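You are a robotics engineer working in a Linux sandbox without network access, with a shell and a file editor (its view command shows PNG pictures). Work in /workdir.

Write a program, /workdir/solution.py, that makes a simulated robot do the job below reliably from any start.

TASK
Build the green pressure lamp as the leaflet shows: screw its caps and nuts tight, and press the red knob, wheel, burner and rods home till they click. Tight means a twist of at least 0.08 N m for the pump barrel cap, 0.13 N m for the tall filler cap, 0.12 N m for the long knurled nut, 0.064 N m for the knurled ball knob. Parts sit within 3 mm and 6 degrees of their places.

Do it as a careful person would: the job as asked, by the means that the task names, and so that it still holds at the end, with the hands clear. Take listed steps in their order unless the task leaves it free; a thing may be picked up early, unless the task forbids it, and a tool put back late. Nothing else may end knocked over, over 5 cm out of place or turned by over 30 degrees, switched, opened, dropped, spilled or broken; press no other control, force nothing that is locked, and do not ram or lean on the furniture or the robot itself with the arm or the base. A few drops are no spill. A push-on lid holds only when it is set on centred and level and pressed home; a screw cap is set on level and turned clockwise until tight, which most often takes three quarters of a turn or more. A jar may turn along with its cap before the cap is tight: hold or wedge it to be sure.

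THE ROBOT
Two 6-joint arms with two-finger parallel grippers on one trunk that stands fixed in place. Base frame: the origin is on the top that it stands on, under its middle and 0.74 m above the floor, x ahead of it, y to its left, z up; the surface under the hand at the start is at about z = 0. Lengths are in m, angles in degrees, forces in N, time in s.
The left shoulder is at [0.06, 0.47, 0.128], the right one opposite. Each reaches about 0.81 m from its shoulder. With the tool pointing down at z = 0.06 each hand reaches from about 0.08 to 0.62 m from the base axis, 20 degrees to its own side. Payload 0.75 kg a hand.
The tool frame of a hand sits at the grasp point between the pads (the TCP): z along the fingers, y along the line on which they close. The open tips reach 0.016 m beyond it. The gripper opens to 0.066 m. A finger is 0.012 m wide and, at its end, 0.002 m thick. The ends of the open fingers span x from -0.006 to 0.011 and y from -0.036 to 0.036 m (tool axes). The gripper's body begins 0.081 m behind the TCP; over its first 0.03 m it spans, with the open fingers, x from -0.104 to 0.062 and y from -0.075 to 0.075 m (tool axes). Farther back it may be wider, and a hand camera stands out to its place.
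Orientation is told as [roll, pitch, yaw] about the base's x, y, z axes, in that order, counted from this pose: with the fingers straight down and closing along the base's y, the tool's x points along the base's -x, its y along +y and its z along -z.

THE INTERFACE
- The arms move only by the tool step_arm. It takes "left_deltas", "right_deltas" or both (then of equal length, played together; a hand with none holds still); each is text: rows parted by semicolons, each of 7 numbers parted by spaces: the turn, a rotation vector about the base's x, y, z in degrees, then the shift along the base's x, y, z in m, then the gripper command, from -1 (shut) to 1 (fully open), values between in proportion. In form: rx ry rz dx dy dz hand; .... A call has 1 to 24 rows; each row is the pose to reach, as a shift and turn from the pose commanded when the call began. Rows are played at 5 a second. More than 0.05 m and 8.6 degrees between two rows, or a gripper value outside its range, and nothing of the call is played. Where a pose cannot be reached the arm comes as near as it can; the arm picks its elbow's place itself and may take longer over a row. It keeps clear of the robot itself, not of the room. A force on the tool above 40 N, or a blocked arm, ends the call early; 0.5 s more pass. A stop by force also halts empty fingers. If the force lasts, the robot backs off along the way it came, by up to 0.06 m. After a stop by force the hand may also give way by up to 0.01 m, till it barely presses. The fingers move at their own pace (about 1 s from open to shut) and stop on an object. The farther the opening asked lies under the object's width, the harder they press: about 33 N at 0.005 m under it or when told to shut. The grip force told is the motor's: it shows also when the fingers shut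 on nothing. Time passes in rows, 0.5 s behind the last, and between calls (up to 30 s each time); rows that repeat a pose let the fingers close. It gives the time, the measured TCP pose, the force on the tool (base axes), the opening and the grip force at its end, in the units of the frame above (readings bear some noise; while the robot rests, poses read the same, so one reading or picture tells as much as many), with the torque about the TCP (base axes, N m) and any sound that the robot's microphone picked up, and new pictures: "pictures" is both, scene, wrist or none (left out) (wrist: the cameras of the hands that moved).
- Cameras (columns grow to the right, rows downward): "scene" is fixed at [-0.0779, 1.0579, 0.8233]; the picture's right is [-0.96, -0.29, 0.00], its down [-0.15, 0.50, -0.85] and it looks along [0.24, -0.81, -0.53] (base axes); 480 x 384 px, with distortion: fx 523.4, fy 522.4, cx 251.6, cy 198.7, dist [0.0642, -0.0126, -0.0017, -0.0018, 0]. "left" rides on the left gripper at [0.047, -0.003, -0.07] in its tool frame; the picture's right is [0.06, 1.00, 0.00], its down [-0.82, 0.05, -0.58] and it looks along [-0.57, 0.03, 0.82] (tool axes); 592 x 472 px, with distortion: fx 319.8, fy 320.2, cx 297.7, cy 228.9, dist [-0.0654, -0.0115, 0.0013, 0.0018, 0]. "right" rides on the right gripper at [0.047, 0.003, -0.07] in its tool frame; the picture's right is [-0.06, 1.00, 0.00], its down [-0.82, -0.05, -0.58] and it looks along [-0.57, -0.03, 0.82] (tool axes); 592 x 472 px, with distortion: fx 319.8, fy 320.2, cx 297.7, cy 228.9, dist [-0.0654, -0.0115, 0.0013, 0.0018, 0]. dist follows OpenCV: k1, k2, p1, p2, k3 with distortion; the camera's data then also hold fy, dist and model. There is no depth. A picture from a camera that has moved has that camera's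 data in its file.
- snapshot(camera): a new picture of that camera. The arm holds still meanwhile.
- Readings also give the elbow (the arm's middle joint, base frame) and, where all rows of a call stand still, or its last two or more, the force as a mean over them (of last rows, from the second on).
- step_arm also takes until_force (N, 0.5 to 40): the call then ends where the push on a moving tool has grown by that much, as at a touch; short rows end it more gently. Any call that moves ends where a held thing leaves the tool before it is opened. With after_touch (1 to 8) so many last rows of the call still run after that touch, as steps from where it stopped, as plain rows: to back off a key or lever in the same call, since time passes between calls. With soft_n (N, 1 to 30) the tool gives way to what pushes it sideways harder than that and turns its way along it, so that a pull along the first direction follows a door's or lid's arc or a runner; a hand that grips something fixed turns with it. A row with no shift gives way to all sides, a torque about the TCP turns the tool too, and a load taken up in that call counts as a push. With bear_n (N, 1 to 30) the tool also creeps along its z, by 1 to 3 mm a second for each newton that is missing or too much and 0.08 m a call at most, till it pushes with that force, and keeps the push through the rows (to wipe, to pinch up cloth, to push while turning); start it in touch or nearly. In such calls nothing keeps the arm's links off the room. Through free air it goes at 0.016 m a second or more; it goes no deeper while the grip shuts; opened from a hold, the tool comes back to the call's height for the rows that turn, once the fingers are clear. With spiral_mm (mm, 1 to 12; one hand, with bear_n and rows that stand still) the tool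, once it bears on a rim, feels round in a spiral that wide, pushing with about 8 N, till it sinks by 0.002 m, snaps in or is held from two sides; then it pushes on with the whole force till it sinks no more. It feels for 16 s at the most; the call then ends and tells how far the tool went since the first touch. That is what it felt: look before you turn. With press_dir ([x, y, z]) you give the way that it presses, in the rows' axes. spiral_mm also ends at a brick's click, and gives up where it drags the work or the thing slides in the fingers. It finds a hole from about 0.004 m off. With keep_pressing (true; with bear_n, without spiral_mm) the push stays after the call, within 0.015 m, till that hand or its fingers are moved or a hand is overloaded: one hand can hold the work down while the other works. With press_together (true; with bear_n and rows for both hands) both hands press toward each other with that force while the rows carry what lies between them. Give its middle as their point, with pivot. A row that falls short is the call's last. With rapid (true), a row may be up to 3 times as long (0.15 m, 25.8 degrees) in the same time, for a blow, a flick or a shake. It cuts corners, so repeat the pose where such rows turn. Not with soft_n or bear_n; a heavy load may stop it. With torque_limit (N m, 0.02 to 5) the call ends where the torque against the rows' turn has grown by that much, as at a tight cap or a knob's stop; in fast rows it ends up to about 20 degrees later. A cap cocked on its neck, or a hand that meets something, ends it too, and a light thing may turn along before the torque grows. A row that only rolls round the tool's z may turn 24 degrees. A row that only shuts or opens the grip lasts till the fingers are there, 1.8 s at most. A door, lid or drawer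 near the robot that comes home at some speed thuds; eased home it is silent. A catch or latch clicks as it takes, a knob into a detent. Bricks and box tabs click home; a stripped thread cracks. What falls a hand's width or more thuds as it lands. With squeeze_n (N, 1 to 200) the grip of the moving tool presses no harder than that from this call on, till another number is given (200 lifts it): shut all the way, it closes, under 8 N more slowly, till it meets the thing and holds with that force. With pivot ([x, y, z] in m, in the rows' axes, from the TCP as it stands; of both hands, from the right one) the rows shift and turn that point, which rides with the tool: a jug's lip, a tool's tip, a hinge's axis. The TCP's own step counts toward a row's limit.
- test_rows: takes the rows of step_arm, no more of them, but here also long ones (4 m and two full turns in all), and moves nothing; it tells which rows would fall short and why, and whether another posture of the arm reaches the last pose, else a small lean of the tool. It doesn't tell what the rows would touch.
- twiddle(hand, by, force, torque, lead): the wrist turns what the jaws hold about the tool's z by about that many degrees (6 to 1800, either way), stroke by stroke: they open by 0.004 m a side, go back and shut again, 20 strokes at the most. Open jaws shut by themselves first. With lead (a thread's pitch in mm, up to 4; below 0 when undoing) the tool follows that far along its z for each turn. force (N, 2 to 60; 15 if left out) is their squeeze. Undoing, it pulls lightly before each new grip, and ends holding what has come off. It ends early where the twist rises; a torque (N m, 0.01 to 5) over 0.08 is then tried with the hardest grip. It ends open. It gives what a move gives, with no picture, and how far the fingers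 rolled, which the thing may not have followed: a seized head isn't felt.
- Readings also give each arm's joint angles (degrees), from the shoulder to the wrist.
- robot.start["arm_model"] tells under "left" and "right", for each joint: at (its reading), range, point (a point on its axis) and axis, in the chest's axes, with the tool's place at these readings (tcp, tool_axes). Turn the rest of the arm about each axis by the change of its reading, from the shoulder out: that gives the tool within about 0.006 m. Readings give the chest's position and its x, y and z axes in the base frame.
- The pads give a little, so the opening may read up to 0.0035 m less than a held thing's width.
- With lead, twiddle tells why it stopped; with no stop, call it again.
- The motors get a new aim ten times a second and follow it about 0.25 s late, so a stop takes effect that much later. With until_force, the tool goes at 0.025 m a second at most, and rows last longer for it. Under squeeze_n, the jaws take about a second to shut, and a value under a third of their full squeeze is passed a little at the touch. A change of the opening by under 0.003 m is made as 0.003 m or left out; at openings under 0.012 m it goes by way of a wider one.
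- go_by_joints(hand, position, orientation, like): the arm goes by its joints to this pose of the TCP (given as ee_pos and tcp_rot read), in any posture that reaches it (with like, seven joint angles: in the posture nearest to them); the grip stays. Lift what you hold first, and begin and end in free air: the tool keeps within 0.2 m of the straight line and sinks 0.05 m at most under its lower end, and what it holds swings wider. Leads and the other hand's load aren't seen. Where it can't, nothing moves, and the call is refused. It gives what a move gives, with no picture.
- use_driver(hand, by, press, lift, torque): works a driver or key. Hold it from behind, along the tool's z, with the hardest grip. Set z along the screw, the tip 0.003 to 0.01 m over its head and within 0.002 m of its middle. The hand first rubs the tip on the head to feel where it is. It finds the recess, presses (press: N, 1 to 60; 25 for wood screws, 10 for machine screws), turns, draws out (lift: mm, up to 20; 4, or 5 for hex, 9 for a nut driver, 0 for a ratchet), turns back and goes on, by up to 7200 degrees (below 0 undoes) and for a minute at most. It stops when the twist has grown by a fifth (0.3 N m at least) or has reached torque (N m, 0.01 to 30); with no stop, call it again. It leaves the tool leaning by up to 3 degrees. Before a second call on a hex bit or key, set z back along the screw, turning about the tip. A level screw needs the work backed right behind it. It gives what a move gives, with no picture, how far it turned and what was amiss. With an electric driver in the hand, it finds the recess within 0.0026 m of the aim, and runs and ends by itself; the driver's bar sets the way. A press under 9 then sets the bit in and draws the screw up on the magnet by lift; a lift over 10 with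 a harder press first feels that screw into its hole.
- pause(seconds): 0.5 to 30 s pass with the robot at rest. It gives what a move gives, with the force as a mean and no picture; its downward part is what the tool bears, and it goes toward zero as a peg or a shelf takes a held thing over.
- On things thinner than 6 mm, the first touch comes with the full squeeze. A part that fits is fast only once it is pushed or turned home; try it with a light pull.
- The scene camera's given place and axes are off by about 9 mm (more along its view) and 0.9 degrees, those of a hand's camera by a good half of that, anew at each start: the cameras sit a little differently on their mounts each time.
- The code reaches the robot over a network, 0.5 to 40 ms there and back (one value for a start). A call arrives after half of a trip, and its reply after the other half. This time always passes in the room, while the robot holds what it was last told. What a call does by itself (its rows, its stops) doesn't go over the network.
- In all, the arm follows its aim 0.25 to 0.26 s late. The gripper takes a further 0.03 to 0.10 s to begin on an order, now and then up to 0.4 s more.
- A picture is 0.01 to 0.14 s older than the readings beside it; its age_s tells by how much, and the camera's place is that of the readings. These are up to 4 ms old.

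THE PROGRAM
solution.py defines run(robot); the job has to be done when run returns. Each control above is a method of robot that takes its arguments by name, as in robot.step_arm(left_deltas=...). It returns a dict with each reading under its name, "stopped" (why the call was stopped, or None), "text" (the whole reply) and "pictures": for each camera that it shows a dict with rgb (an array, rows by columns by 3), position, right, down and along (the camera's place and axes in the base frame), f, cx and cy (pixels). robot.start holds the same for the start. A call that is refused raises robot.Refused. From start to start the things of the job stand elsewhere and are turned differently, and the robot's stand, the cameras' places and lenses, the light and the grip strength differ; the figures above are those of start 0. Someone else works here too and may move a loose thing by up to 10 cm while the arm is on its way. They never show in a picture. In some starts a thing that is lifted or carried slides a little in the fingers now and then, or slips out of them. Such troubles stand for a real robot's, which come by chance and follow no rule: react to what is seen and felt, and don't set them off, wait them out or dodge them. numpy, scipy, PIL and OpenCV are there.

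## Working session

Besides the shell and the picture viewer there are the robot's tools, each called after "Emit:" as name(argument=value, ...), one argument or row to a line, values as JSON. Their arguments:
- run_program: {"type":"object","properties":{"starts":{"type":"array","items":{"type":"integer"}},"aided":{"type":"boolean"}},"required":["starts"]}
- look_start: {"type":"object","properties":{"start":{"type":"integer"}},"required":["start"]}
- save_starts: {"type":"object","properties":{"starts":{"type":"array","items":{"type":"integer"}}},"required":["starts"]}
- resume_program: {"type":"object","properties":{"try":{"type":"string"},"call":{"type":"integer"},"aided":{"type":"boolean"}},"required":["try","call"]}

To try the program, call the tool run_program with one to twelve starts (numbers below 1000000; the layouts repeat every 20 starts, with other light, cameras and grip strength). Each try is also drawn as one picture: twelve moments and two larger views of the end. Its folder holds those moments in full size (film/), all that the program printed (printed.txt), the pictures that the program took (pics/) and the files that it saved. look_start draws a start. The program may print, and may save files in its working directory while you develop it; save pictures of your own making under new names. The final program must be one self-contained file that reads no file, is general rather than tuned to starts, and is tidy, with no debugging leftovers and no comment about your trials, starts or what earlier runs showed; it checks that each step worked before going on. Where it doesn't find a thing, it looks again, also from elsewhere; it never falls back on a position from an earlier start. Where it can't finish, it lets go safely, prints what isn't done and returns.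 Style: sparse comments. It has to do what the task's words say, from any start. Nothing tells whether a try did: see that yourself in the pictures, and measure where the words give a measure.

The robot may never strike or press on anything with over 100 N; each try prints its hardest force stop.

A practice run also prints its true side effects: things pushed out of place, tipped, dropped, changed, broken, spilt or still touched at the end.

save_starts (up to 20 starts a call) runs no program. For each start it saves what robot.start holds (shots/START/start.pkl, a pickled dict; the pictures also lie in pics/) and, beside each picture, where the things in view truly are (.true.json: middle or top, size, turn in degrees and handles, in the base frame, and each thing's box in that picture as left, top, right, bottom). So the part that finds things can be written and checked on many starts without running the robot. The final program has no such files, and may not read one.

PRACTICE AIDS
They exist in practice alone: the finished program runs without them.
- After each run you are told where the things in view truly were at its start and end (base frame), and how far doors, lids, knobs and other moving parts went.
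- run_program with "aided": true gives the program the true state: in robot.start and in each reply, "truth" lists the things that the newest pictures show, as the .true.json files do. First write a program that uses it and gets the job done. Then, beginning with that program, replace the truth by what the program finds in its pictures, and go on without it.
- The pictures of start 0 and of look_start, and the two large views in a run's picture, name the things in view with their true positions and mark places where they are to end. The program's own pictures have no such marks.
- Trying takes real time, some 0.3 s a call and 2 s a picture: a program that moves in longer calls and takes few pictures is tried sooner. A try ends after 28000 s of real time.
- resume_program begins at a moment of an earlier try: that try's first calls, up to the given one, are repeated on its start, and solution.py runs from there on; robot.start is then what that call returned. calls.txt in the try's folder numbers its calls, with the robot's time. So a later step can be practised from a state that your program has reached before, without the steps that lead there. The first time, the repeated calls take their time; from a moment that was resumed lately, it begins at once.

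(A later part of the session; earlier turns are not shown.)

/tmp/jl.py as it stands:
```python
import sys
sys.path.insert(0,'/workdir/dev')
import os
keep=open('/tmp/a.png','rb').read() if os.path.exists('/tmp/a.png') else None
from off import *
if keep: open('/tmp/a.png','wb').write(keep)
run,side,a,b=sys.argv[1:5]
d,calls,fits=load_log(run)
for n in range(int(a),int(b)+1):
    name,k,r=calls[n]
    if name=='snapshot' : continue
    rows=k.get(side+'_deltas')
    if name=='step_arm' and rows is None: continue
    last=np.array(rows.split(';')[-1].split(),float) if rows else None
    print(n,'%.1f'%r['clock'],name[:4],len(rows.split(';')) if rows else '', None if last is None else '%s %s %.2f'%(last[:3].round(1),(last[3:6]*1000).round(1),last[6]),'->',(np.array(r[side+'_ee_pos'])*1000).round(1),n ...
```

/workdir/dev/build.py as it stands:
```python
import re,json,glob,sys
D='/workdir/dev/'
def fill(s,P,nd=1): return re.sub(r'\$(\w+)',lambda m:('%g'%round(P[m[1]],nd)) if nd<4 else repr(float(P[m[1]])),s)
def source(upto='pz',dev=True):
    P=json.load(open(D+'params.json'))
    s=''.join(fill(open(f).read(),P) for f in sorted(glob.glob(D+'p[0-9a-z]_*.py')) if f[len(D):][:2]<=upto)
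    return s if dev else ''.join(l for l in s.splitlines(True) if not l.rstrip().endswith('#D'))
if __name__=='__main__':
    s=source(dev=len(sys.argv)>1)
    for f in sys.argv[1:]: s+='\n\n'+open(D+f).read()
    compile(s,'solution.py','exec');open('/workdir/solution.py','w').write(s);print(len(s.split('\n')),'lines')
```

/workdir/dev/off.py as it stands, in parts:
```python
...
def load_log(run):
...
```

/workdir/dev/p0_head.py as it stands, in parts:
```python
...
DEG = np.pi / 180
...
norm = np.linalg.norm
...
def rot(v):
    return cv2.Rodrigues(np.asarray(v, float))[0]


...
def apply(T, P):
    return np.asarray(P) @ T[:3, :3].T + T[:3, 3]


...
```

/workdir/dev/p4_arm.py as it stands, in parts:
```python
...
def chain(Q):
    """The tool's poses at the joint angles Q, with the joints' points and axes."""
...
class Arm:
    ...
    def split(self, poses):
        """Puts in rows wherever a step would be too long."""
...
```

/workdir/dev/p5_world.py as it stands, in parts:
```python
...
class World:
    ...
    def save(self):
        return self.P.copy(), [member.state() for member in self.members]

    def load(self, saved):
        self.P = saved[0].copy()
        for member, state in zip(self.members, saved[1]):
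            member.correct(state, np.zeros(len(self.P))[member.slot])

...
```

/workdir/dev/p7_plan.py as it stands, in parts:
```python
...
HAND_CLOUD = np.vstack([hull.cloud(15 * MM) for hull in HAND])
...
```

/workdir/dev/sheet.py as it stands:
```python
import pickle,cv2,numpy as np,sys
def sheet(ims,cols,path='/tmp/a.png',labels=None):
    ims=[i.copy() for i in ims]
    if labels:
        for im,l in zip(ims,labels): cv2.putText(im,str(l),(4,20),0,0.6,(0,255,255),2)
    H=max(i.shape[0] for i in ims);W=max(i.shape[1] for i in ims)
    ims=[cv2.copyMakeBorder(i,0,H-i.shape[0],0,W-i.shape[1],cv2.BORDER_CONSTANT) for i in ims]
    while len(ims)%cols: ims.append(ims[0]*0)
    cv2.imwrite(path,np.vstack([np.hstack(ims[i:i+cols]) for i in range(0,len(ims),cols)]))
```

```bash
cd /workdir/dev; R=017 /tmp/seg 77 "nut" | grep -v " fit " | cut -c1-210 | head -70
```

```text
879/810   inspect nut [0.59 0.66] [115. 102.] [0.26 0.64] best 0.66 lead 0.38 (-163.9 -250.5 9.7|33.3 83.3 -34.0)
879/810   inspect nut [0.59 0.66] [115. 102.] [0.26 0.64] best 0.66 lead 0.38 (-163.9 -250.5 9.7|33.2 83.3 -34.0)
880/812   inspect nut [0.59 0.66] [115. 102.] [0.26 0.64] best 0.66 lead 0.38 (-163.9 -250.5 9.7|33.2 83.3 -34.0)
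883/817   inspect nut [0.61 0.66] [177. 170.] [0.04 0.66] best 0.66 lead 0.63 (-163.7 -250.5 9.9|33.3 83.2 -34.0)
883/817   plan nut right to tank (-27.0 0.0 120.0|0.0 0.0 0.0) cost 3.2 = 1.5 + 1.7 lean -50 turn 0>315 [45. 19. 91. 52. 67. 84.] total 3.2
883/817   watch 51 best 2.26 own 0.33 far 0.15 slope 14
892/830      creep [-1.44  0.43 -5.69  0.42  0.23  0.21] [ 0.    1.37  0.45  0.9  -0.97 -1.5 ] [-1.  1.  1.  1. -1. -1.] [1.1 1.  3.8]
893/831      creep [-1.1   0.39 -1.81  0.09  0.29  0.15] [ 0.    0.77  0.    0.33  0.   -0.55] [-1.  1.  1.  1. -1. -1.] [1.  0.1 3.6]
894/832      creep [-0.96  0.39 -2.5   0.11  0.25  0.21] [ 0.    0.76  0.14  0.47 -0.29 -0.74] [-1.  1.  1.  1. -1. -1.] [1.3 0.  3.8]
895/832      creep [-0.71  0.51 -2.5   0.13  0.23  0.19] [ 0.    0.77  0.11  0.49 -0.31 -0.75] [-1.  1.  1.  1. -1. -1.] [1.2 0.4 4. ]
896/833      creep [-0.62  0.6  -6.06  0.15  0.22  0.18] [ 0.    1.6   0.27  0.88 -1.02 -1.42] [-1.  1.  1.  1. -1. -1.] [ 0.5 -0.3  2.8]
897/834 TROUBLE the right arm was stopped 
903/839   inspect nut [0.63 0.55] [105. 115.] [ 0.79 -0.18] best 0.63 lead 0.96 (-164.2 -249.7 9.5|99.9 -40.7 102.4)
906/845   inspect nut [0.62 0.57] [173. 180.] [ 0.8  -0.19] best 0.62 lead 0.99 (-163.4 -250.2 10.2|99.8 -40.5 102.7)
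906/845   plan nut right to tank (-27.0 0.0 120.0|0.0 0.0 0.0) cost 3.9 = 1.9 + 2.0 lean -50 turn 0>315 [45. 19. 91. 52. 67. 84.] total 3.9
906/845   watch 54 best 2.20 own 0.28 far 0.15 slope 26
914/856      creep [-1.18  0.47 -5.85  0.44  0.45 -0.16] [ 0.    1.4   0.43  0.9  -1.03 -1.19] [ 1.  1.  1.  1. -1. -1.] [ 2.  -0.3  3.7]
915/857      creep [ 0.15 -0.44 -0.75  0.31  0.02 -0.19] [ 0.    0.    0.14  0.   -0.32  0.  ] [ 1.  1.  1.  1. -1. -1.] [1.4 0.2 3.7]
916/858      creep [ 0.4  -0.4  -2.5   0.33 -0.01 -0.21] [ 0.    0.41  0.15  0.12 -0.61 -0.31] [ 1.  1.  1.  1. -1. -1.] [1.1 0.7 4.9]
917/859      creep [ 0.58 -0.3  -2.5   0.34 -0.03 -0.22] [ 0.    0.43  0.12  0.13 -0.63 -0.32] [ 1.  1.  1.  1. -1. -1.] [ 1.6 -0.6  4. ]
918/859      creep [ 0.75 -0.04 -4.95  0.39 -0.03 -0.15] [ 0.    1.06  0.19  0.44 -1.09 -0.88] [ 1.  1.  1.  1. -1. -1.] [1.7 0.4 3.8]
919/860 TROUBLE the right arm was stopped 
925/865   inspect nut [0.63 0.58] [105. 113.] [0.8  0.35] best 0.63 lead 0.45 (-164.3 -249.7 9.5|100.1 -40.8 102.3)
928/870   inspect nut [0.63 0.57] [173. 180.] [ 0.8  -0.18] best 0.63 lead 0.98 (-163.5 -250.2 10.1|100.0 -40.6 102.5)
928/870   plan nut right to tank (-27.0 0.0 120.0|0.0 0.0 0.0) cost 3.5 = 1.7 + 1.8 lean -50 turn 0>315 [45. 19. 91. 52. 67. 84.] total 3.5
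928/870   watch 55 best 2.26 own 0.33 far 0.15 slope 14
936/882      creep [ 0.25  0.31 -5.16  0.32  0.47 -0.07] [ 0.    1.52  0.    0.46 -0.75 -0.84] [ 1.  1.  1.  1. -1. -1.] [ 1.7 -1.2  3.7]
937/883      creep [ 0.46 -0.24  0.    0.3  -0.12 -0.23] [-0.15  0.    0.    0.    0.    0.  ] [ 1.  1.  1.  1. -1. -1.] [-0.2  0.1  2.3]
938/884      creep [ 0.75  0.74 -2.5   0.54 -0.39 -0.13] [ 0.    0.45  0.2   0.57 -0.77 -0.84] [-1.  1.  1.  1. -1. -1.] [-1.   0.3  0.8]
939/884      creep [-1.79 -0.42 -2.5  -0.    0.07  0.28] [ 0.    0.52  0.34  0.33 -0.34 -0.74] [-1.  1.  1.  1. -1. -1.] [1.1 0.2 3. ]
940/885      creep [-1.38 -0.08 -2.5  -0.05  0.1   0.17] [ 0.    0.6   0.26  0.41 -0.35 -0.68] [-1.  1.  1.  1. -1. -1.] [1.9 0.8 4.5]
941/886      creep [-1.17  0.03 -2.5  -0.03  0.12  0.19] [ 0.    0.64  0.21  0.41 -0.34 -0.69] [-1.  1.  1.  1. -1. -1.] [1.8 1.  3.9]
942/887      creep [-1.01  0.13 -2.5  -0.01  0.08  0.25] [ 0.    0.67  0.18  0.41 -0.33 -0.75] [-1.  1.  1.  1. -1. -1.] [0.5 1.  2.8]
943/887      creep [-0.88  0.23 -2.5   0.01  0.05  0.22] [ 0.    0.67  0.18  0.45 -0.36 -0.76] [-1.  1.  1.  1. -1. -1.] [1.2 0.  4. ]
944/888      creep [-0.49  0.32 -2.5   0.    0.03  0.21] [ 0.    0.7   0.11  0.43 -0.38 -0.74] [-1.  1.  1.  1. -1. -1.] [0.9 0.5 3.1]
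945/889 TROUBLE the fingers do not get round the nut 
951/894   inspect nut [0.63 0.59] [ 98. 110.] [0.76 0.32] best 0.63 lead 0.44 (-164.3 -249.8 9.5|100.3 -40.7 102.2)
954/900   inspect nut [0.62 0.57] [166. 175.] [0.76 0.27] best 0.62 lead 0.48 (-163.6 -250.3 10.1|100.1 -40.6 102.4)
955/902   inspect nut [0.62 0.57] [166. 175.] [0.76 0.28] best 0.62 lead 0.48 (-163.6 -250.3 10.1|100.1 -40.6 102.4)
958/904   inspect nut [0.62 0.59] [234. 238.] [ 0.76 -0.13] best 0.62 lead 0.89 (-163.6 -250.2 10.0|100.2 -40.6 102.4)
958/904   plan nut right to tank (-27.0 0.0 120.0|0.0 0.0 0.0) cost 3.9 = 1.9 + 2.0 lean -50 turn 0>315 [45. 19. 91. 52. 67. 84.] total 3.9
958/904   watch 66 best 2.28 own 0.18 far 0.19 slope 38
966/913      creep [-0.5   0.47 -5.45  0.11  0.38 -0.09] [ 0.    1.41  0.26  0.74 -0.93 -0.99] [ 1.  1.  1.  1. -1. -1.] [ 2.2 -0.9  3.6]
967/914      creep [ 0.17 -0.85  0.    0.12 -0.22  0.26] [-0.3   0.    0.12  0.    0.   -0.56] [ 1.  1.  1.  1. -1. -1.] [0.5 0.8 3.7]
968/915      creep [ 0.36 -0.81 -2.5   0.12 -0.24  0.27] [-0.08  0.44  0.12  0.   -0.51 -0.66] [-1.  1.  1.  1. -1. -1.] [1.  0.5 3.7]
969/916      creep [ 0.59 -0.69 -2.5   0.14 -0.28  0.32] [-0.13  0.62  0.    0.   -0.38 -0.77] [-1.  1.  1.  1. -1. -1.] [1.1 1.  3.6]
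970/916      creep [ 0.86 -0.61 -4.38  0.14 -0.31  0.3 ] [ 0.    0.89  0.11  0.12 -0.93 -0.93] [-1.  1.  1.  1. -1. -1.] [0.4 0.6 4.2]
971/918      creep [-0.5  -0.6  -2.5   0.15 -0.07  0.17] [ 0.    0.45  0.2   0.13 -0.48 -0.58] [-1.  1.  1.  1. -1. -1.] [ 1.6 -0.3  5.5]
972/918      creep [-0.44 -0.68 -2.5   0.16 -0.06  0.23] [ 0.    0.47  0.18  0.08 -0.46 -0.6 ] [-1.  1.  1.  1. -1. -1.] [1.3 0.1 5.4]
973/919      creep [-0.34 -0.71 -2.5   0.15 -0.08  0.26] [ 0.    0.52  0.1   0.   -0.39 -0.57] [-1.  1.  1.  1. -1. -1.] [ 0.6 -0.6  4.7]
974/920      creep [-0.11 -0.71 -2.5   0.15 -0.15  0.23] [ 0.    0.47  0.12  0.   -0.46 -0.56] [-1.  1.  1.  1. -1. -1.] [ 1.2 -0.3  5. ]
975/920      creep [-0.   -0.7  -2.5   0.16 -0.18  0.23] [ 0.    0.46  0.11  0.   -0.48 -0.57] [-1.  1.  1.  1. -1. -1.] [0.1 0.1 4.9]
976/921      creep [ 0.34 -0.6  -2.5   0.17 -0.23  0.28] [ 0.    0.47  0.08  0.   -0.52 -0.61] [-1.  1.  1.  1. -1. -1.] [-0.3 -0.6  4.4]
977/922      creep [ 0.57 -0.48 -2.5   0.09 -0.13 -0.02] [ 0.    0.57  0.    0.   -0.49 -0.35] [-1.  1.  1.  1. -1. -1.] [-0.1 -0.5  4.7]
978/923      creep [ 0.65 -0.4  -2.5   0.06 -0.13 -0.04] [ 0.    0.52  0.    0.   -0.49 -0.31] [-1.  1.  1.  1. -1. -1.] [-0.2 -0.3  4.4]
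979/923 TROUBLE the fingers do not get round the nut 
985/928   inspect nut [0.64 0.6 ] [ 98. 108.] [0.71 0.32] best 0.64 lead 0.38 (-164.5 -249.8 9.0|99.5 -40.5 102.7)
988/932   inspect nut [0.62 0.57] [168. 175.] [ 0.72 -0.06] best 0.62 lead 0.78 (-163.5 -250.3 10.1|99.4 -40.3 102.9)
988/932   plan nut right to tank (-27.0 0.0 120.0|0.0 0.0 0.0) cost 4.7 = 1.7 + 3.1 lean -60 turn 0>315 [42. 20. 95. 63. 69. 74.] total 4.7
988/932   watch 65 best 2.21 own 0.28 far 0.15 slope 26
996/944      creep [-0.14 -0.07 -6.    0.09  0.23  0.08] [ 0.    1.37  0.33  0.58 -1.17 -0.99] [ 1.  1.  1.  1. -1. -1.] [ 0.5 -0.6  4.7]
997/944      creep [-0.15 -0.3   0.    0.37  0.05  0.19] [ 0.    0.    0.08  0.   -0.08 -0.26] [ 1.  1.  1.  1. -1. -1.] [1.7 0.2 4.2]
998/945      creep [ 0.1  -0.11 -2.5   0.32  0.13 -0.07] [ 0.    0.5   0.18  0.25 -0.58 -0.39] [ 1.  1.  1.  1. -1. -1.] [ 0.5 -0.7  3.2]
999/946      creep [-0.5  -0.57 -2.5   0.23  0.31 -0.44] [ 0.    0.39  0.29  0.24 -0.56  0.  ] [ 1.  1.  1.  1. -1. -1.] [0.4 1.3 1.9]
1000/947      creep [ 0.47  0.35 -2.5   0.31  0.14 -0.11] [ 0.    0.71  0.    0.29 -0.49 -0.4 ] [ 1.  1.  1.  1. -1. -1.] [1.9 0.3 5. ]
1001/948 TROUBLE the fingers do not get round the nut 
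1007/953   inspect nut [0.64 0.57] [102. 112.] [ 0.64 -0.  ] best 0.64 lead 0.64 (-164.1 -250.2 9.5|99.7 -39.7 103.5)
1007/953   inspect nut [0.64 0.57] [102. 114.] [0.64 0.16] best 0.64 lead 0.48 (-164.1 -250.2 9.5|99.6 -39.7 103.6)
1008/956   inspect nut [0.64 0.58] [102. 115.] [0.64 0.26] best 0.64 lead 0.38 (-164.1 -250.2 9.5|99.6 -39.7 103.5)
1011/962   inspect nut [0.64 0.59] [170. 177.] [0.68 0.  ] best 0.64 lead 0.67 (-163.5 -250.4 10.0|99.7 -39.8 103.5)
```

```bash
cd /workdir/dev; export OMP_NUM_THREADS=1; cat > /tmp/v.py <<'E'
from off import *
d,calls,fits=load_log('017_start77')
for n in (897,919,945,979,1001):
    r=calls[n][2]; print(n,calls[n][1],r['stopped'],[l for l in r['text'].split('\n') if not l.startswith(('left','chest'))])
E
PYTHONPATH=$PYTHONPATH:. python /tmp/v.py | cut -c1-700; python /tmp/jl.py 017_start77 right 934 947 | cut -c1-200; python /tmp/jl.py 017_start77 right 970 980 | cut -c1-200
```

```text
897 {'right_deltas': '0.026 0.176 0.005 -0.00045 0.00008 -0.00286 -0.1333; 0.035 0.325 -0.000 -0.00086 0.00010 -0.00561 -0.1333'} None ['clock: 833.9', 'right_ee_pos: [0.1626, -0.3028, 0.0267]', 'right_tcp_rot: [1.4, -35.9, 133.6]', 'right_force: [1.2, 0.0, 3.5]', 'right_moment: [-0.02, 0.07, 0.07]', 'right_opening: 0.029', 'right_grip_force: 0.1', 'right_joint angles: [24.7, -5.4, 0.0, 149.7, 40.2, 57.8, -138.1]', 'right_elbow: [0.0881, -0.457, 0.432]', "right hand out of reach, approached as far as the arm can: row 1 (row 1: the arm would meet the robot's body; short by 0.003 m and 0.0 degrees)", "right joints allow a turn about the tool's z of: [150.0, -10.0]"]
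919 {'right_deltas': '-0.068 -0.053 -0.022 0.00024 -0.00013 -0.00233 -0.1333; -0.139 -0.104 -0.038 0.00047 -0.00028 -0.00462 -0.1333'} None ['clock: 860.3', 'right_ee_pos: [0.1616, -0.3018, 0.0258]', 'right_tcp_rot: [1.9, -35.9, 133.7]', 'right_force: [0.5, -0.5, 3.1]', 'right_moment: [-0.04, 0.11, 0.07]', 'right_opening: 0.029', 'right_grip_force: 0.1', 'right_joint angles: [25.2, -5.0, 0.0, 149.6, 40.1, 57.7, -137.9]', 'right_elbow: [0.09, -0.456, 0.432]', "right hand out of reach, approached as far as the arm can: row 2 (row 2: the arm would meet the robot's body; short by 0.005 m and 0.0 degrees)", "right joints allow a turn about the tool's z of: [150.0, -10.0]"]
945 {'right_deltas': '0.090 0.174 0.081 -0.00062 0.00011 -0.00232 -0.1333'} None ['clock: 888.9', 'right_ee_pos: [0.1626, -0.3018, 0.0213]', 'right_tcp_rot: [1.3, -36.4, 133.8]', 'right_force: [0.6, -5.5, 13.2]', 'right_moment: [0.05, 0.0, 0.04]', 'right_opening: 0.0284', 'right_grip_force: 0.1', 'right_joint angles: [24.6, -3.8, 0.0, 150.0, 41.3, 56.7, -140.0]', 'right_elbow: [0.096, -0.4539, 0.431]', "right joints allow a turn about the tool's z of: [150.0, 0.0]"]
979 {'right_deltas': '-0.188 -0.091 0.093 0.00043 -0.00054 -0.00221 -0.1333'} None ['clock: 923.3', 'right_ee_pos: [0.1619, -0.3014, 0.0205]', 'right_tcp_rot: [1.5, -36.1, 134.2]', 'right_force: [-0.2, -2.9, 16.6]', 'right_moment: [0.15, -0.04, 0.08]', 'right_opening: 0.0287', 'right_grip_force: 0.0', 'right_joint angles: [25.1, -3.7, 0.0, 149.9, 41.1, 56.5, -139.7]', 'right_elbow: [0.0962, -0.453, 0.4308]', "right joints allow a turn about the tool's z of: [150.0, 0.0]"]
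1001 {'right_deltas': '-0.065 0.113 -0.038 0.00041 0.00033 -0.00237 -0.1333'} None ['clock: 947.6', 'right_ee_pos: [0.1623, -0.2988, 0.0217]', 'right_tcp_rot: [0.5, -25.5, 134.0]', 'right_force: [0.2, -4.0, 13.4]', 'right_moment: [0.0, -0.02, 0.05]', 'right_opening: 0.0284', 'right_grip_force: 0.0', 'right_joint angles: [34.1, -9.9, 0.0, 150.5, 33.5, 49.8, -124.4]', 'right_elbow: [0.0661, -0.4658, 0.434]', "right joints allow a turn about the tool's z of: [220.0, -50.0]"]
935 882.0 step 2 [-0.4  0.8 -0. ] [ -5.4  -1.  -23. ] -0.13 -> [ 162.  -301.9   30.9] [  25.1   -6.5  149.5   39.7   58.5 -137. ] [ 1.7 -1.2  3.7] op 29.0 
937 883.0 step 2 [-0.2  0.5  0. ] [ 0.1  0.2 -5. ] -0.13 -> [ 161.8 -301.4   25.1] [  25.1   -4.7  149.6   40.4   57.7 -138.3] [-0.2  0.1  2.3] op 29.0 
938 883.8 step 1 [-0.  -0.  -0.5] [ 1.4 -0.8 -0. ] -0.13 -> [ 161.5 -302.4   24.3] [  25.    -4.4  149.6   40.2   57.7 -138.2] [-1.   0.3  0.8] op 29.0 
939 884.5 step 1 [ 0.2 -0.3 -0.1] [ 0.6  0.6 -2.4] -0.13 -> [ 163.8 -301.3   23.6] [  24.6   -4.2  149.6   40.9   57.2 -139.1] [1.1 0.2 3. ] op 29.0 
940 885.2 step 1 [0.1 0.2 0.2] [-1.8 -0.5 -2.4] -0.13 -> [ 163.4 -301.7   21.9] [  24.6   -3.9  149.8   41.1   56.9 -139.6] [1.9 0.8 4.5] op 29.0 
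941 885.9 step 1 [0.1 0.3 0.1] [-1.4 -0.2 -2.4] -0.13 -> [ 163.2 -301.8   21.7] [  24.6   -3.9  149.9   41.1   56.8 -139.6] [1.8 1.  3.9] op 29.0 
942 886.7 step 1 [0.1 0.3 0.1] [-1.2 -0.1 -2.4] -0.13 -> [ 163.  -301.9   21.6] [  24.6   -3.9  149.9   41.1   56.8 -139.6] [0.5 1.  2.8] op 29.0 
943 887.4 step 1 [0.1 0.2 0.1] [-1.1 -0.  -2.3] -0.13 -> [ 162.9 -302.    21.5] [  24.6   -3.9  149.9   41.1   56.8 -139.6] [1.2 0.  4. ] op 29.0 
944 888.1 step 1 [0.1 0.2 0.1] [-1.   0.  -2.3] -0.13 -> [ 162.5 -302.1   21.6] [  24.6   -3.9  150.    41.1   56.8 -139.6] [0.9 0.5 3.1] op 29.0 
945 888.9 step 1 [0.1 0.2 0.1] [-0.6  0.1 -2.3] -0.13 -> [ 162.6 -301.8   21.3] [  24.6   -3.8  150.    41.3   56.7 -140. ] [ 0.6 -5.5 13.2] op 28.4 
947 890.3 step 1 [ 0.3 -2.  -0.4] [ 9.9  2.1 15. ] -0.13 -> [ 165.1 -302.5   28.2] [  24.5   -5.3  149.1   39.8   58.3 -137.4] [-0.6  0.5 -5.4] op 29.0 
970 916.5 step 1 [ 0.  -0.1  0.4] [ 0.5 -0.7 -2.4] -0.13 -> [ 161.4 -301.2   25.6] [  25.1   -4.9  149.7   40.6   57.6 -138. ] [0.4 0.6 4.2] op 29.0 
971 917.5 step 2 [-0.1 -0.3  0.3] [ 0.6 -0.7 -4.1] -0.13 -> [ 162.7 -301.2   21.5] [  25.1   -3.9  149.8   40.9   56.7 -139. ] [ 1.6 -0.3  5.5] op 29.0 
972 918.2 step 1 [-0.1 -0.   0.2] [-0.6 -0.6 -2.3] -0.13 -> [ 162.6 -301.1   21.4] [  25.1   -3.9  149.8   40.9   56.6 -139. ] [1.3 0.1 5.4] op 29.0 
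973 918.9 step 1 [-0.1 -0.1  0.3] [-0.6 -0.7 -2.3] -0.13 -> [ 162.5 -301.1   21.3] [  25.1   -3.9  149.8   41.    56.6 -139. ] [ 0.6 -0.6  4.7] op 29.0 
974 919.6 step 1 [-0.1 -0.   0.3] [-0.5 -0.8 -2.3] -0.13 -> [ 162.3 -301.1   21.3] [  25.1   -3.9  149.8   41.    56.6 -139. ] [ 1.2 -0.3  5. ] op 29.0 
975 920.4 step 1 [-0.1 -0.1  0.3] [-0.3 -0.8 -2.2] -0.13 -> [ 162.2 -301.1   21.2] [  25.1   -3.8  149.9   41.    56.6 -139. ] [0.1 0.1 4.9] op 29.0 
976 921.1 step 1 [-0.1 -0.1  0.3] [-0.2 -0.8 -2.2] -0.13 -> [ 161.8 -301.2   21.1] [  25.1   -3.8  149.9   41.    56.6 -139. ] [-0.3 -0.6  4.4] op 29.0 
977 921.8 step 1 [-0.1 -0.2  0.3] [ 0.1 -0.7 -2.2] -0.13 -> [ 161.6 -301.3   20.8] [  25.1   -3.8  149.9   41.    56.6 -139.3] [-0.1 -0.5  4.7] op 29.0 
978 922.6 step 1 [-0.2 -0.1  0.1] [ 0.3 -0.6 -2.3] -0.13 -> [ 161.5 -301.4   20.8] [  25.1   -3.8  149.9   41.    56.6 -139.4] [-0.2 -0.3  4.4] op 29.0 
979 923.3 step 1 [-0.2 -0.1  0.1] [ 0.4 -0.5 -2.2] -0.13 -> [ 161.9 -301.4   20.5] [  25.1   -3.7  149.9   41.1   56.5 -139.7] [-0.2 -2.9 16.6] op 28.7 
```

```bash
cd /workdir/dev; export OMP_NUM_THREADS=1; cat > /tmp/v.py <<'E'
from off import *
rows=[];stops=[]
for dd in sorted(glob.glob('/workdir/runs/01[3-7]_start*')):
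    try: d,calls,fits=load_log(os.path.basename(dd))
    except Exception as e: continue
    for n,(a,k,r) in calls.items():
        if n==0:
            am=r.get('arm_model')
        for s in('left','right'):
            if s+'_joint angles' in r and (s+'_deltas' in k):
                q=np.array(r[s+'_joint angles'])[[0,1,3,4,5,6]]*(np.array([-1,1,1,-1,1,-1]) if s=='left' else 1)
                rows.append([s=='left',*q])
                if 'out of reach' in r['text']: stops.append((dd[-11:],n,s,q,[l for l in r['text'].split('\n') if 'out of reach' in l][0][60:170]))
R=np.array(rows);print(am['right']['range'])
print(R.min(0),R.max(0)); print(np.histogram(R[:,3],[0,100,120,130,135,140,145,148,149,150,151,152,155,160,170]))
hi=R[R[:,3]>148]; print(hi[np.argsort(-hi[:,3])][:20])
for s in stops[:40]: print(*s)
print(len(stops))
E
PYTHONPATH=$PYTHONPATH:. python /tmp/v.py | cut -c1-220
```

```text
[[-175.0, 175.0], [-104.0, 70.0], [0.0, 0.0], [2.0, 178.0], [-175.0, 175.0], [-105.0, 126.0], [-175.0, 175.0]]
[   0.   -75.5  -40.7   22.4 -127.6   20.9 -160.3] [  1.   76.8  59.3 159.6 112.4 118.3 174.9]
(array([57287,  6653,  3213,  1482,  1231,   376,   329,    73,   123,    82,    26,    38,    32,     0]), array([  0, 100, 120, 130, 135, 140, 145, 148, 149, 150, 151, 152, 155, 160, 170]))
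[[  0.   22.5 -31.2 159.6  48.9  56.3 -67.1]
 [  0.   22.7 -31.2 159.5  48.6  56.5 -67.5]
 [  0.   44.2 -19.4 159.5  88.7  38.9 -86.5]
 [  0.   22.7 -31.  159.5  48.8  56.7 -67.6]
 [  0.   18.  -31.3 159.5  44.9  61.3 -65.5]
 [  0.   17.9 -31.6 159.5  44.9  61.2 -65.4]
 [  0.   22.9 -30.9 159.3  48.7  56.4 -67.1]
 [  0.   44.3 -18.8 159.1  88.2  39.2 -85.7]
 [  0.   12.9 -28.8 158.1  38.6  62.5 -36.7]
 [  0.   12.8 -28.9 158.1  38.8  62.5 -36.6]
 [  0.   17.5  -7.2 156.7  74.6  41.2  46.4]
 [  0.   17.2  -6.7 156.7  75.4  41.7  45. ]
 [  0.   17.2  -6.7 156.7  75.5  41.6  45.1]
 [  0.   17.2  -6.7 156.7  75.5  41.7  45. ]
 [  0.   17.6 -10.  156.6  71.8  42.   50.6]
 [  0.   17.6 -10.1 156.6  72.1  42.   50.4]
 [  0.   17.6  -9.6 156.6  72.9  42.   49.1]
 [  0.   17.6  -9.4 156.6  73.   41.9  49.3]
 [  0.   17.6  -9.5 156.6  72.9  41.9  49.5]
 [  0.   39.7 -25.7 156.4  51.9  45.8 -57.8]]
013_start38 235 right [   4.9  -13.3  148.5   35.5   73.9 -130.7] ow 8 (row 8: the arm would meet the robot's body; short by 0.011 m and 5.0 degrees)
013_start38 238 right [   4.9  -13.4  148.7   35.5   73.9 -130.7] ow 1 (row 1: the arm would meet the robot's body; short by 0.012 m and 6.0 degrees)
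013_start39 228 right [  13.6  -25.2  156.2   37.9   63.7 -111.7] ow 5 (row 5: the arm would meet the robot's body; short by 0.003 m and 2.0 degrees)
013_start39 234 right [  11.6  -26.2  155.2   37.6   65.8 -118.5] ow 1 (row 1: the arm would meet the robot's body; short by 0.009 m and 6.0 degrees)
013_start39 239 right [ 12.9 -28.8 158.1  38.6  62.5 -36.7] ow 15 (row 15: the arm would meet the robot's body; short by 0.001 m and 9.0 degrees)
013_start39 250 right [ 13.  -20.8 152.4  34.3  66.6 -21.3] ow 13 (row 13: the arm would meet the robot's body; short by 0.001 m and 5.0 degrees)
016_start55 873 right [ 76.7  32.9  66.8 -42.2  87.8 -75.7] ow 1 (row 1: the arm would meet the robot's body; short by 0.016 m and 2.0 degrees)
016_start55 974 right [ 76.6  18.4  90.1 -48.6  61.6  89.2] ow 1 (row 1: the arm would meet the robot's body; short by 0.003 m and 1.0 degrees)
016_start55 976 right [ 76.7  16.2  90.1 -48.9  61.7  88.8] ow 1 (row 1: the arm would meet the robot's body; short by 0.004 m and 0.0 degrees)
016_start55 977 right [ 76.7  16.2  90.1 -48.9  61.8  88.8] ow 1 (row 1: the arm would meet the robot's body; short by 0.004 m and 0.0 degrees)
016_start57 816 right [  11.7  -15.2  150.1   37.7   67.9 -135.8] ow 8 (row 8: the arm would meet the robot's body; short by 0.002 m and 3.0 degrees)
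016_start57 828 right [  25.7   -5.   149.8   40.7   57.2 -137.9] ow 1 (row 1: the arm would meet the robot's body; short by 0.003 m and 0.0 degrees)
016_start57 845 right [  25.6   -5.1  149.8   40.6   57.4 -138.2] ow 2 (row 2: the arm would meet the robot's body; short by 0.004 m and 0.0 degrees)
016_start58 770 right [   4.   -10.3  145.7   29.2   78.1 -111.4] ow 11 (row 11: the arm would meet the robot's body; short by 0.001 m and 8.0 degrees)
017_start77 880 right [  11.6  -15.1  150.    37.2   68.3 -136.2] ow 8 (row 8: the arm would meet the robot's body; short by 0.003 m and 4.0 degrees)
017_start77 897 right [  24.7   -5.4  149.7   40.2   57.8 -138.1] ow 1 (row 1: the arm would meet the robot's body; short by 0.003 m and 0.0 degrees)
017_start77 919 right [  25.2   -5.   149.6   40.1   57.7 -137.9] ow 2 (row 2: the arm would meet the robot's body; short by 0.005 m and 0.0 degrees)
017_start77 955 right [  10.7  -16.9  151.1   38.3   67.3 -133. ] ow 7 (row 7: the arm would meet the robot's body; short by 0.005 m and 6.0 degrees)
017_start77 1008 right [  11.8  -15.4  150.1   37.5   68.2 -135.9] ow 8 (row 8: the arm would meet the robot's body; short by 0.003 m and 4.0 degrees)
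19
```

```bash
cd /workdir/dev; export OMP_NUM_THREADS=1; cat > /tmp/v.py <<'E'
from off import *
rows=[];stops=[]
for dd in sorted(glob.glob('/workdir/runs/01[0-7]_start*')):
    try: d,calls,fits=load_log(os.path.basename(dd))
    except Exception as e: continue
    for n,(a,k,r) in calls.items():
        for s in('left','right'):
            if s+'_joint angles' in r and (s+'_deltas' in k):
                q=np.array(r[s+'_joint angles'])[[0,1,3,4,5,6]]*(np.array([-1,1,1,-1,1,-1]) if s=='left' else 1)
                rows.append([s=='left',"meet the robot" in r['text'],*q])
np.save('/tmp/q.npy',np.array(rows))
E
PYTHONPATH=$PYTHONPATH:. python /tmp/v.py; cat > /tmp/v.py <<'E'
from off import *
R=np.load('/tmp/q.npy'); print(len(R))
R=R[(R[:,4]>135)]
_,k=np.unique(np.c_[R[:,:2],(R[:,2:]/3).round()],axis=0,return_index=True); R=R[k]
T,pts,_=chain(R[:,2:]*DEG)
out=[]
for r,t,p in zip(R,T,pts):
    P={'back':apply(t,[-.1,0,-.115]),'cam':apply(t,[.06,0,-.08]),'yp':apply(t,[0,.075,-.095]),'ym':apply(t,[0,-.075,-.095]),'wrist':p[3]}
    out.append([r[1],*r[2:],*[np.hypot(*v[:2])*1000 for v in P.values()],*P['back']*1000])
out=np.array(out)
np.set_printoptions(precision=0,linewidth=200,suppress=True)
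print('stop q1..q6 | r back cam yp ym wrist | back xyz')
print(out[out[:,0]==1])
f=out[out[:,0]==0]; print(f[np.argsort(f[:,7])][:30])
E
PYTHONPATH=$PYTHONPATH:. python /tmp/v.py | cut -c1-220
```

```text
74301
stop q1..q6 | r back cam yp ym wrist | back xyz
[[   1.    4.  -10.  146.   29.   78. -111.  218.  159.  106.  243.  216.  170.  138.   82.]
 [   1.    5.  -13.  148.   36.   74. -131.  189.  173.   99.  247.  200.  136.  132.   94.]
 [   1.   13.  -29.  158.   39.   62.  -37.  240.   89.  164.  148.  140.  208.  120.   37.]
 [   1.   12.  -26.  155.   38.   66. -118.  185.  145.   81.  225.  154.  104.  153.   94.]
 [   1.   13.  -21.  152.   34.   67.  -21.  259.  106.  193.  151.  173.  235.  109.   13.]
 [   1.   11.  -17.  151.   38.   67. -133.  184.  176.   97.  247.  185.  112.  146.   90.]
 [   1.   12.  -15.  150.   37.   68. -136.  181.  182.  100.  250.  192.  110.  144.   89.]
 [   1.   12.  -15.  150.   38.   68. -136.  183.  182.  101.  250.  191.  111.  145.   89.]
 [   1.   14.  -25.  156.   38.   64. -112.  195.  136.   85.  222.  153.  111.  161.   85.]
 [   1.   25.   -5.  150.   40.   58. -138.  203.  197.  117.  267.  206.   95.  179.   51.]
 [   1.   26.   -5.  150.   41.   57. -138.  205.  197.  118.  268.  206.   94.  182.   49.]]
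[[   0.   16.  -19.  154.   62.   49.   66.  166.  246.  270.  157.  173.  162.   36.  -39.]
 [   0.   28.  -15.  152.   46.   37.   84.  166.  258.  275.  166.  184.  161.   41.  -36.]
 [   0.   29.  -14.  152.   45.   36.   85.  167.  259.  276.  167.  186.  161.   42.  -39.]
 [   0.   27.  -19.  150.   42.   41.   89.  167.  258.  275.  166.  184.  162.   41.  -18.]
 [   0.   30.  -19.  149.   36.   41.   96.  167.  262.  277.  170.  189.  161.   44.  -11.]
 [   0.   18.  -10.  157.   72.   42.   50.  167.  245.  270.  157.  172.  163.   36.  -75.]
 [   0.   30.  -12.  152.   45.   34.   85.  167.  261.  277.  169.  189.  162.   43.  -45.]
 [   0.   29.  -13.  152.   45.   35.   85.  167.  260.  277.  168.  187.  162.   43.  -41.]
 [   0.    4.   -7.  145.   34.   78. -151.  167.  199.  119.  254.  224.  130.  105.   93.]
 [   0.   18.  -11.  156.   71.   42.   52.  167.  245.  270.  157.  171.  163.   36.  -71.]
 [   0.   18.  -17.  154.   62.   47.   64.  167.  248.  272.  158.  175.  163.   38.  -45.]
 [   0.   12.  -17.  147.   31.   73. -138.  168.  190.  104.  247.  198.  100.  134.  101.]
 [   0.   18.  -10.  157.   73.   42.   49.  168.  246.  271.  157.  172.  164.   37.  -76.]
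 [   0.   18.  -12.  156.   69.   43.   54.  169.  246.  271.  157.  172.  165.   37.  -66.]
 [   0.   18.   -7.  157.   75.   41.   46.  169.  246.  271.  157.  174.  165.   36.  -83.]
 [   0.   17.  -14.  154.   66.   45.   58.  171.  248.  274.  159.  175.  167.   38.  -55.]
 [   0.   62.  -13.  141.  -12.   29. -153.  173.  326.  257.  296.  226.   62.  161.    1.]
 [   0.   62.   -7.  144.  -14.   21. -150.  174.  327.  259.  297.  228.   63.  162.  -30.]
 [   0.   62.   -9.  143.  -14.   24. -151.  174.  327.  258.  297.  228.   62.  162.  -20.]
 [   0.   62.   -9.  143.  -15.   24. -150.  174.  328.  259.  297.  228.   64.  162.  -19.]
 [   0.   62.   -7.  143.  -14.   23. -150.  174.  328.  259.  297.  230.   63.  162.  -27.]
 [   0.   62.  -10.  142.  -14.   26. -151.  175.  328.  260.  298.  230.   64.  163.  -13.]
 [   0.   63.  -12.  141.  -14.   30. -150.  176.  328.  258.  300.  230.   61.  165.    0.]
 [   0.   13.  -22.  149.    5.   56. -110.  180.  199.  106.  250.  183.  122.  132.   43.]
 [   0.   11.  -16.  150.   37.   68. -136.  180.  180.   99.  248.  189.  109.  144.   89.]
 [   0.   12.  -19.  150.    6.   52. -111.  181.  200.  107.  251.  184.  124.  132.   28.]
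 [   0.  -56.  -10.  138.   16.   36.  144.  181.  331.  307.  255.  243.   80. -162.    7.]
 [   0.   13.  -20.  150.    6.   54. -110.  181.  200.  107.  251.  185.  124.  132.   37.]
 [   0.  -56.   -8.  139.   18.   33.  143.  181.  332.  307.  257.  244.   81. -162.   -6.]
 [   0.  -56.   -7.  139.   18.   33.  142.  182.  332.  308.  257.  244.   82. -162.   -9.]]
```

```bash
cd /workdir/dev; export OMP_NUM_THREADS=1; cat > /tmp/v.py <<'E'
from off import *
R=np.load('/tmp/q.npy')
R=R[(R[:,4]>130)]
_,k=np.unique(np.c_[R[:,:2],(R[:,2:]/2).round()],axis=0,return_index=True); R=R[k]
R=np.vstack([R,[0,2,24.6,-3.9,149.9,41.1,56.8,-139.6],[0,2,34.1,-9.9,150.5,33.5,49.8,-124.4]])
T,pts,_=chain(R[:,2:]*DEG)
def seg(P,a,b):
    s=np.clip((P-a)@(b-a)/((b-a)@(b-a)),0,1); return norm(P-a-s[:,None]*(b-a),axis=1)
out=[]
for r,t,p in zip(R,T,pts):
    P=apply(t,HAND_CLOUD); d1=seg(P,p[1],p[2]); up=rot(Z*r[2]*DEG)@rot(Y*r[3]*DEG)@Z*.3
    d2=seg(P,p[1],up); d3=norm(P,axis=1); d4=seg(P,-.1*Z,0*Z)
    out.append([r[1],*r[2:],d1.min()*1000,d2.min()*1000,d3.min()*1000,d4.min()*1000,*HAND_CLOUD[d1.argmin()]*1000,*P[d1.argmin()]*1000])
out=np.array(out)
np.set_printoptions(precision=0,linewidth=200,suppress=True)
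print(out[out[:,0]>0])
f=out[out[:,0]==0]; print(f[np.argsort(f[:,7])][:25]); print(np.histogram(f[:,7],[0,60,70,80,90,100,110,120,150,300]))
E
PYTHONPATH=$PYTHONPATH:. python /tmp/v.py | cut -c1-220
```

```text
[[   1.    5.  -13.  148.   36.   74. -131.   94.   94.   94.   94.   17.   76.  -72.   87.   36.   -4.]
 [   1.    4.  -10.  146.   29.   78. -111.   91.   92.   92.   92.   25.   76.  -72.   87.   29.   14.]
 [   1.   11.  -17.  151.   38.   67. -133.   96.   96.   96.   95.    0.   76.  -72.   75.   61.   -5.]
 [   1.   13.  -29.  158.   39.   62.  -37.   80.   80.   80.   80.   63.  -13.  -98.   65.   47.    6.]
 [   1.   12.  -26.  155.   38.   66. -118.   73.   73.   73.   73.   25.   76.  -82.   58.   46.    0.]
 [   1.   13.  -21.  152.   34.   67.  -21.   98.   98.   98.   98.   63.  -13.  -74.   73.   66.    3.]
 [   1.   12.  -15.  150.   38.   68. -136.   99.   99.   99.   99.    0.   76.  -72.   79.   59.   -7.]
 [   1.   14.  -25.  156.   38.   64. -112.   72.   72.   72.   72.   25.   76. -102.   55.   44.   15.]
 [   1.   25.   -5.  150.   40.   58. -138.  116.  117.  117.  116.  -25.   76. -112.   82.   83.    6.]
 [   1.   26.   -5.  150.   41.   57. -138.  116.  117.  117.  116.  -25.   76. -112.   80.   85.    4.]
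 [   1.   26.   -5.  150.   41.   57. -138.  117.  117.  117.  116.  -25.   76. -112.   80.   86.    4.]
 [   2.   25.   -4.  150.   41.   57. -140.  116.  117.  117.  116.  -25.   76. -112.   82.   83.    0.]
 [   2.   34.  -10.  150.   34.   50. -124.  118.  118.  118.  117.    0.   76. -112.   82.   84.   -5.]]
[[   0.   14.  -26.  156.   38.   63. -112.   72.   72.   72.   72.   25.   76. -102.   54.   45.   16.]
 [   0.   12.  -26.  155.   38.   66. -118.   74.   74.   74.   74.   25.   76.  -82.   58.   45.    1.]
 [   0.   13.  -29.  158.   39.   62.  -37.   80.   80.   80.   80.   63.  -13.  -98.   65.   47.    6.]
 [   0.   18.  -31.  160.   45.   61.  -66.   83.   83.   83.   83.   63.   13.  -98.   58.   60.    3.]
 [   0.    4.  -11.  146.   29.   78. -112.   90.   91.   91.   91.   25.   76.  -72.   85.   29.   14.]
 [   0.   12.  -17.  147.   31.   73. -138.   94.   95.   95.   95.  -25.   76.  -72.   74.   55.   21.]
 [   0.   22.  -31.  160.   49.   56.  -67.   94.   94.   94.   94.   63.   13.  -98.   60.   73.   -0.]
 [   0.   11.  -17.  151.   38.   67. -133.   95.   95.   95.   94.    0.   76.  -72.   73.   61.   -5.]
 [   0.   23.  -31.  159.   49.   56.  -67.   95.   95.   95.   95.   63.   13.  -98.   61.   73.    0.]
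 [   0.   13.  -22.  149.    5.   56. -110.   96.   96.   96.   96.  -25.   76.  -72.   91.   32.   -4.]
 [   0.   20.  -21.  151.   34.   61. -118.   97.   97.   97.   97.   25.   76.  -82.   79.   56.   -3.]
 [   0.   13.  -20.  150.    6.   54. -110.   98.   98.   98.   97.  -25.   76.  -72.   92.   32.  -10.]
 [   0.   12.  -15.  150.   38.   68. -136.   98.   98.   98.   98.    0.   76.  -72.   78.   58.   -7.]
 [   0.   13.  -22.  152.   34.   66.  -21.   98.   98.   98.   98.   63.  -13.  -74.   72.   67.    4.]
 [   0.   13.  -19.  150.    6.   53. -111.   98.   98.   98.   98.  -25.   76.  -82.   93.   32.   -7.]
 [   0.    3.   -7.  145.   34.   78. -151.   99.  100.  100.  100.  -25.   76.  -72.   92.   37.    7.]
 [   0.   12.  -24.  147.    6.   60. -110.   99.   99.   99.   99.  -25.   76.  -72.   93.   33.   12.]
 [   0.   13.  -24.  146.    5.   61. -109.   99.   99.   99.   99.  -25.   76.  -72.   92.   33.   15.]
 [   0.    4.   -7.  145.   34.   78. -151.  100.  101.  101.  101.  -25.   76.  -72.   93.   37.    8.]
 [   0.    9.  -13.  146.   32.   74.  -97.  100.  102.  102.  102.   25.   76.  -72.   80.   59.   22.]
 [   0.   12.  -22.  149.    6.   55.  -94.  100.  100.  100.  100.   17.   76.  -72.   99.   16.   -7.]
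 [   0.    9.  -13.  146.   31.   74.  -97.  101.  103.  103.  103.   25.   76.  -72.   81.   59.   22.]
 [   0.   12.  -25.  147.    6.   60.  -94.  101.  101.  101.  101.   17.   76.  -72.   99.   16.   11.]
 [   0.   12.  -21.  150.    6.   54.  -94.  102.  102.  102.  101.   17.   76.  -72.  100.   16.  -12.]
 [   0.   12.  -25.  147.    6.   61.  -94.  102.  102.  102.  102.   17.   76.  -72.  100.   15.   13.]]
(array([   0,    0,    2,    3,   15,   50,  110,  411, 1679]), array([  0,  60,  70,  80,  90, 100, 110, 120, 150, 300]))
```

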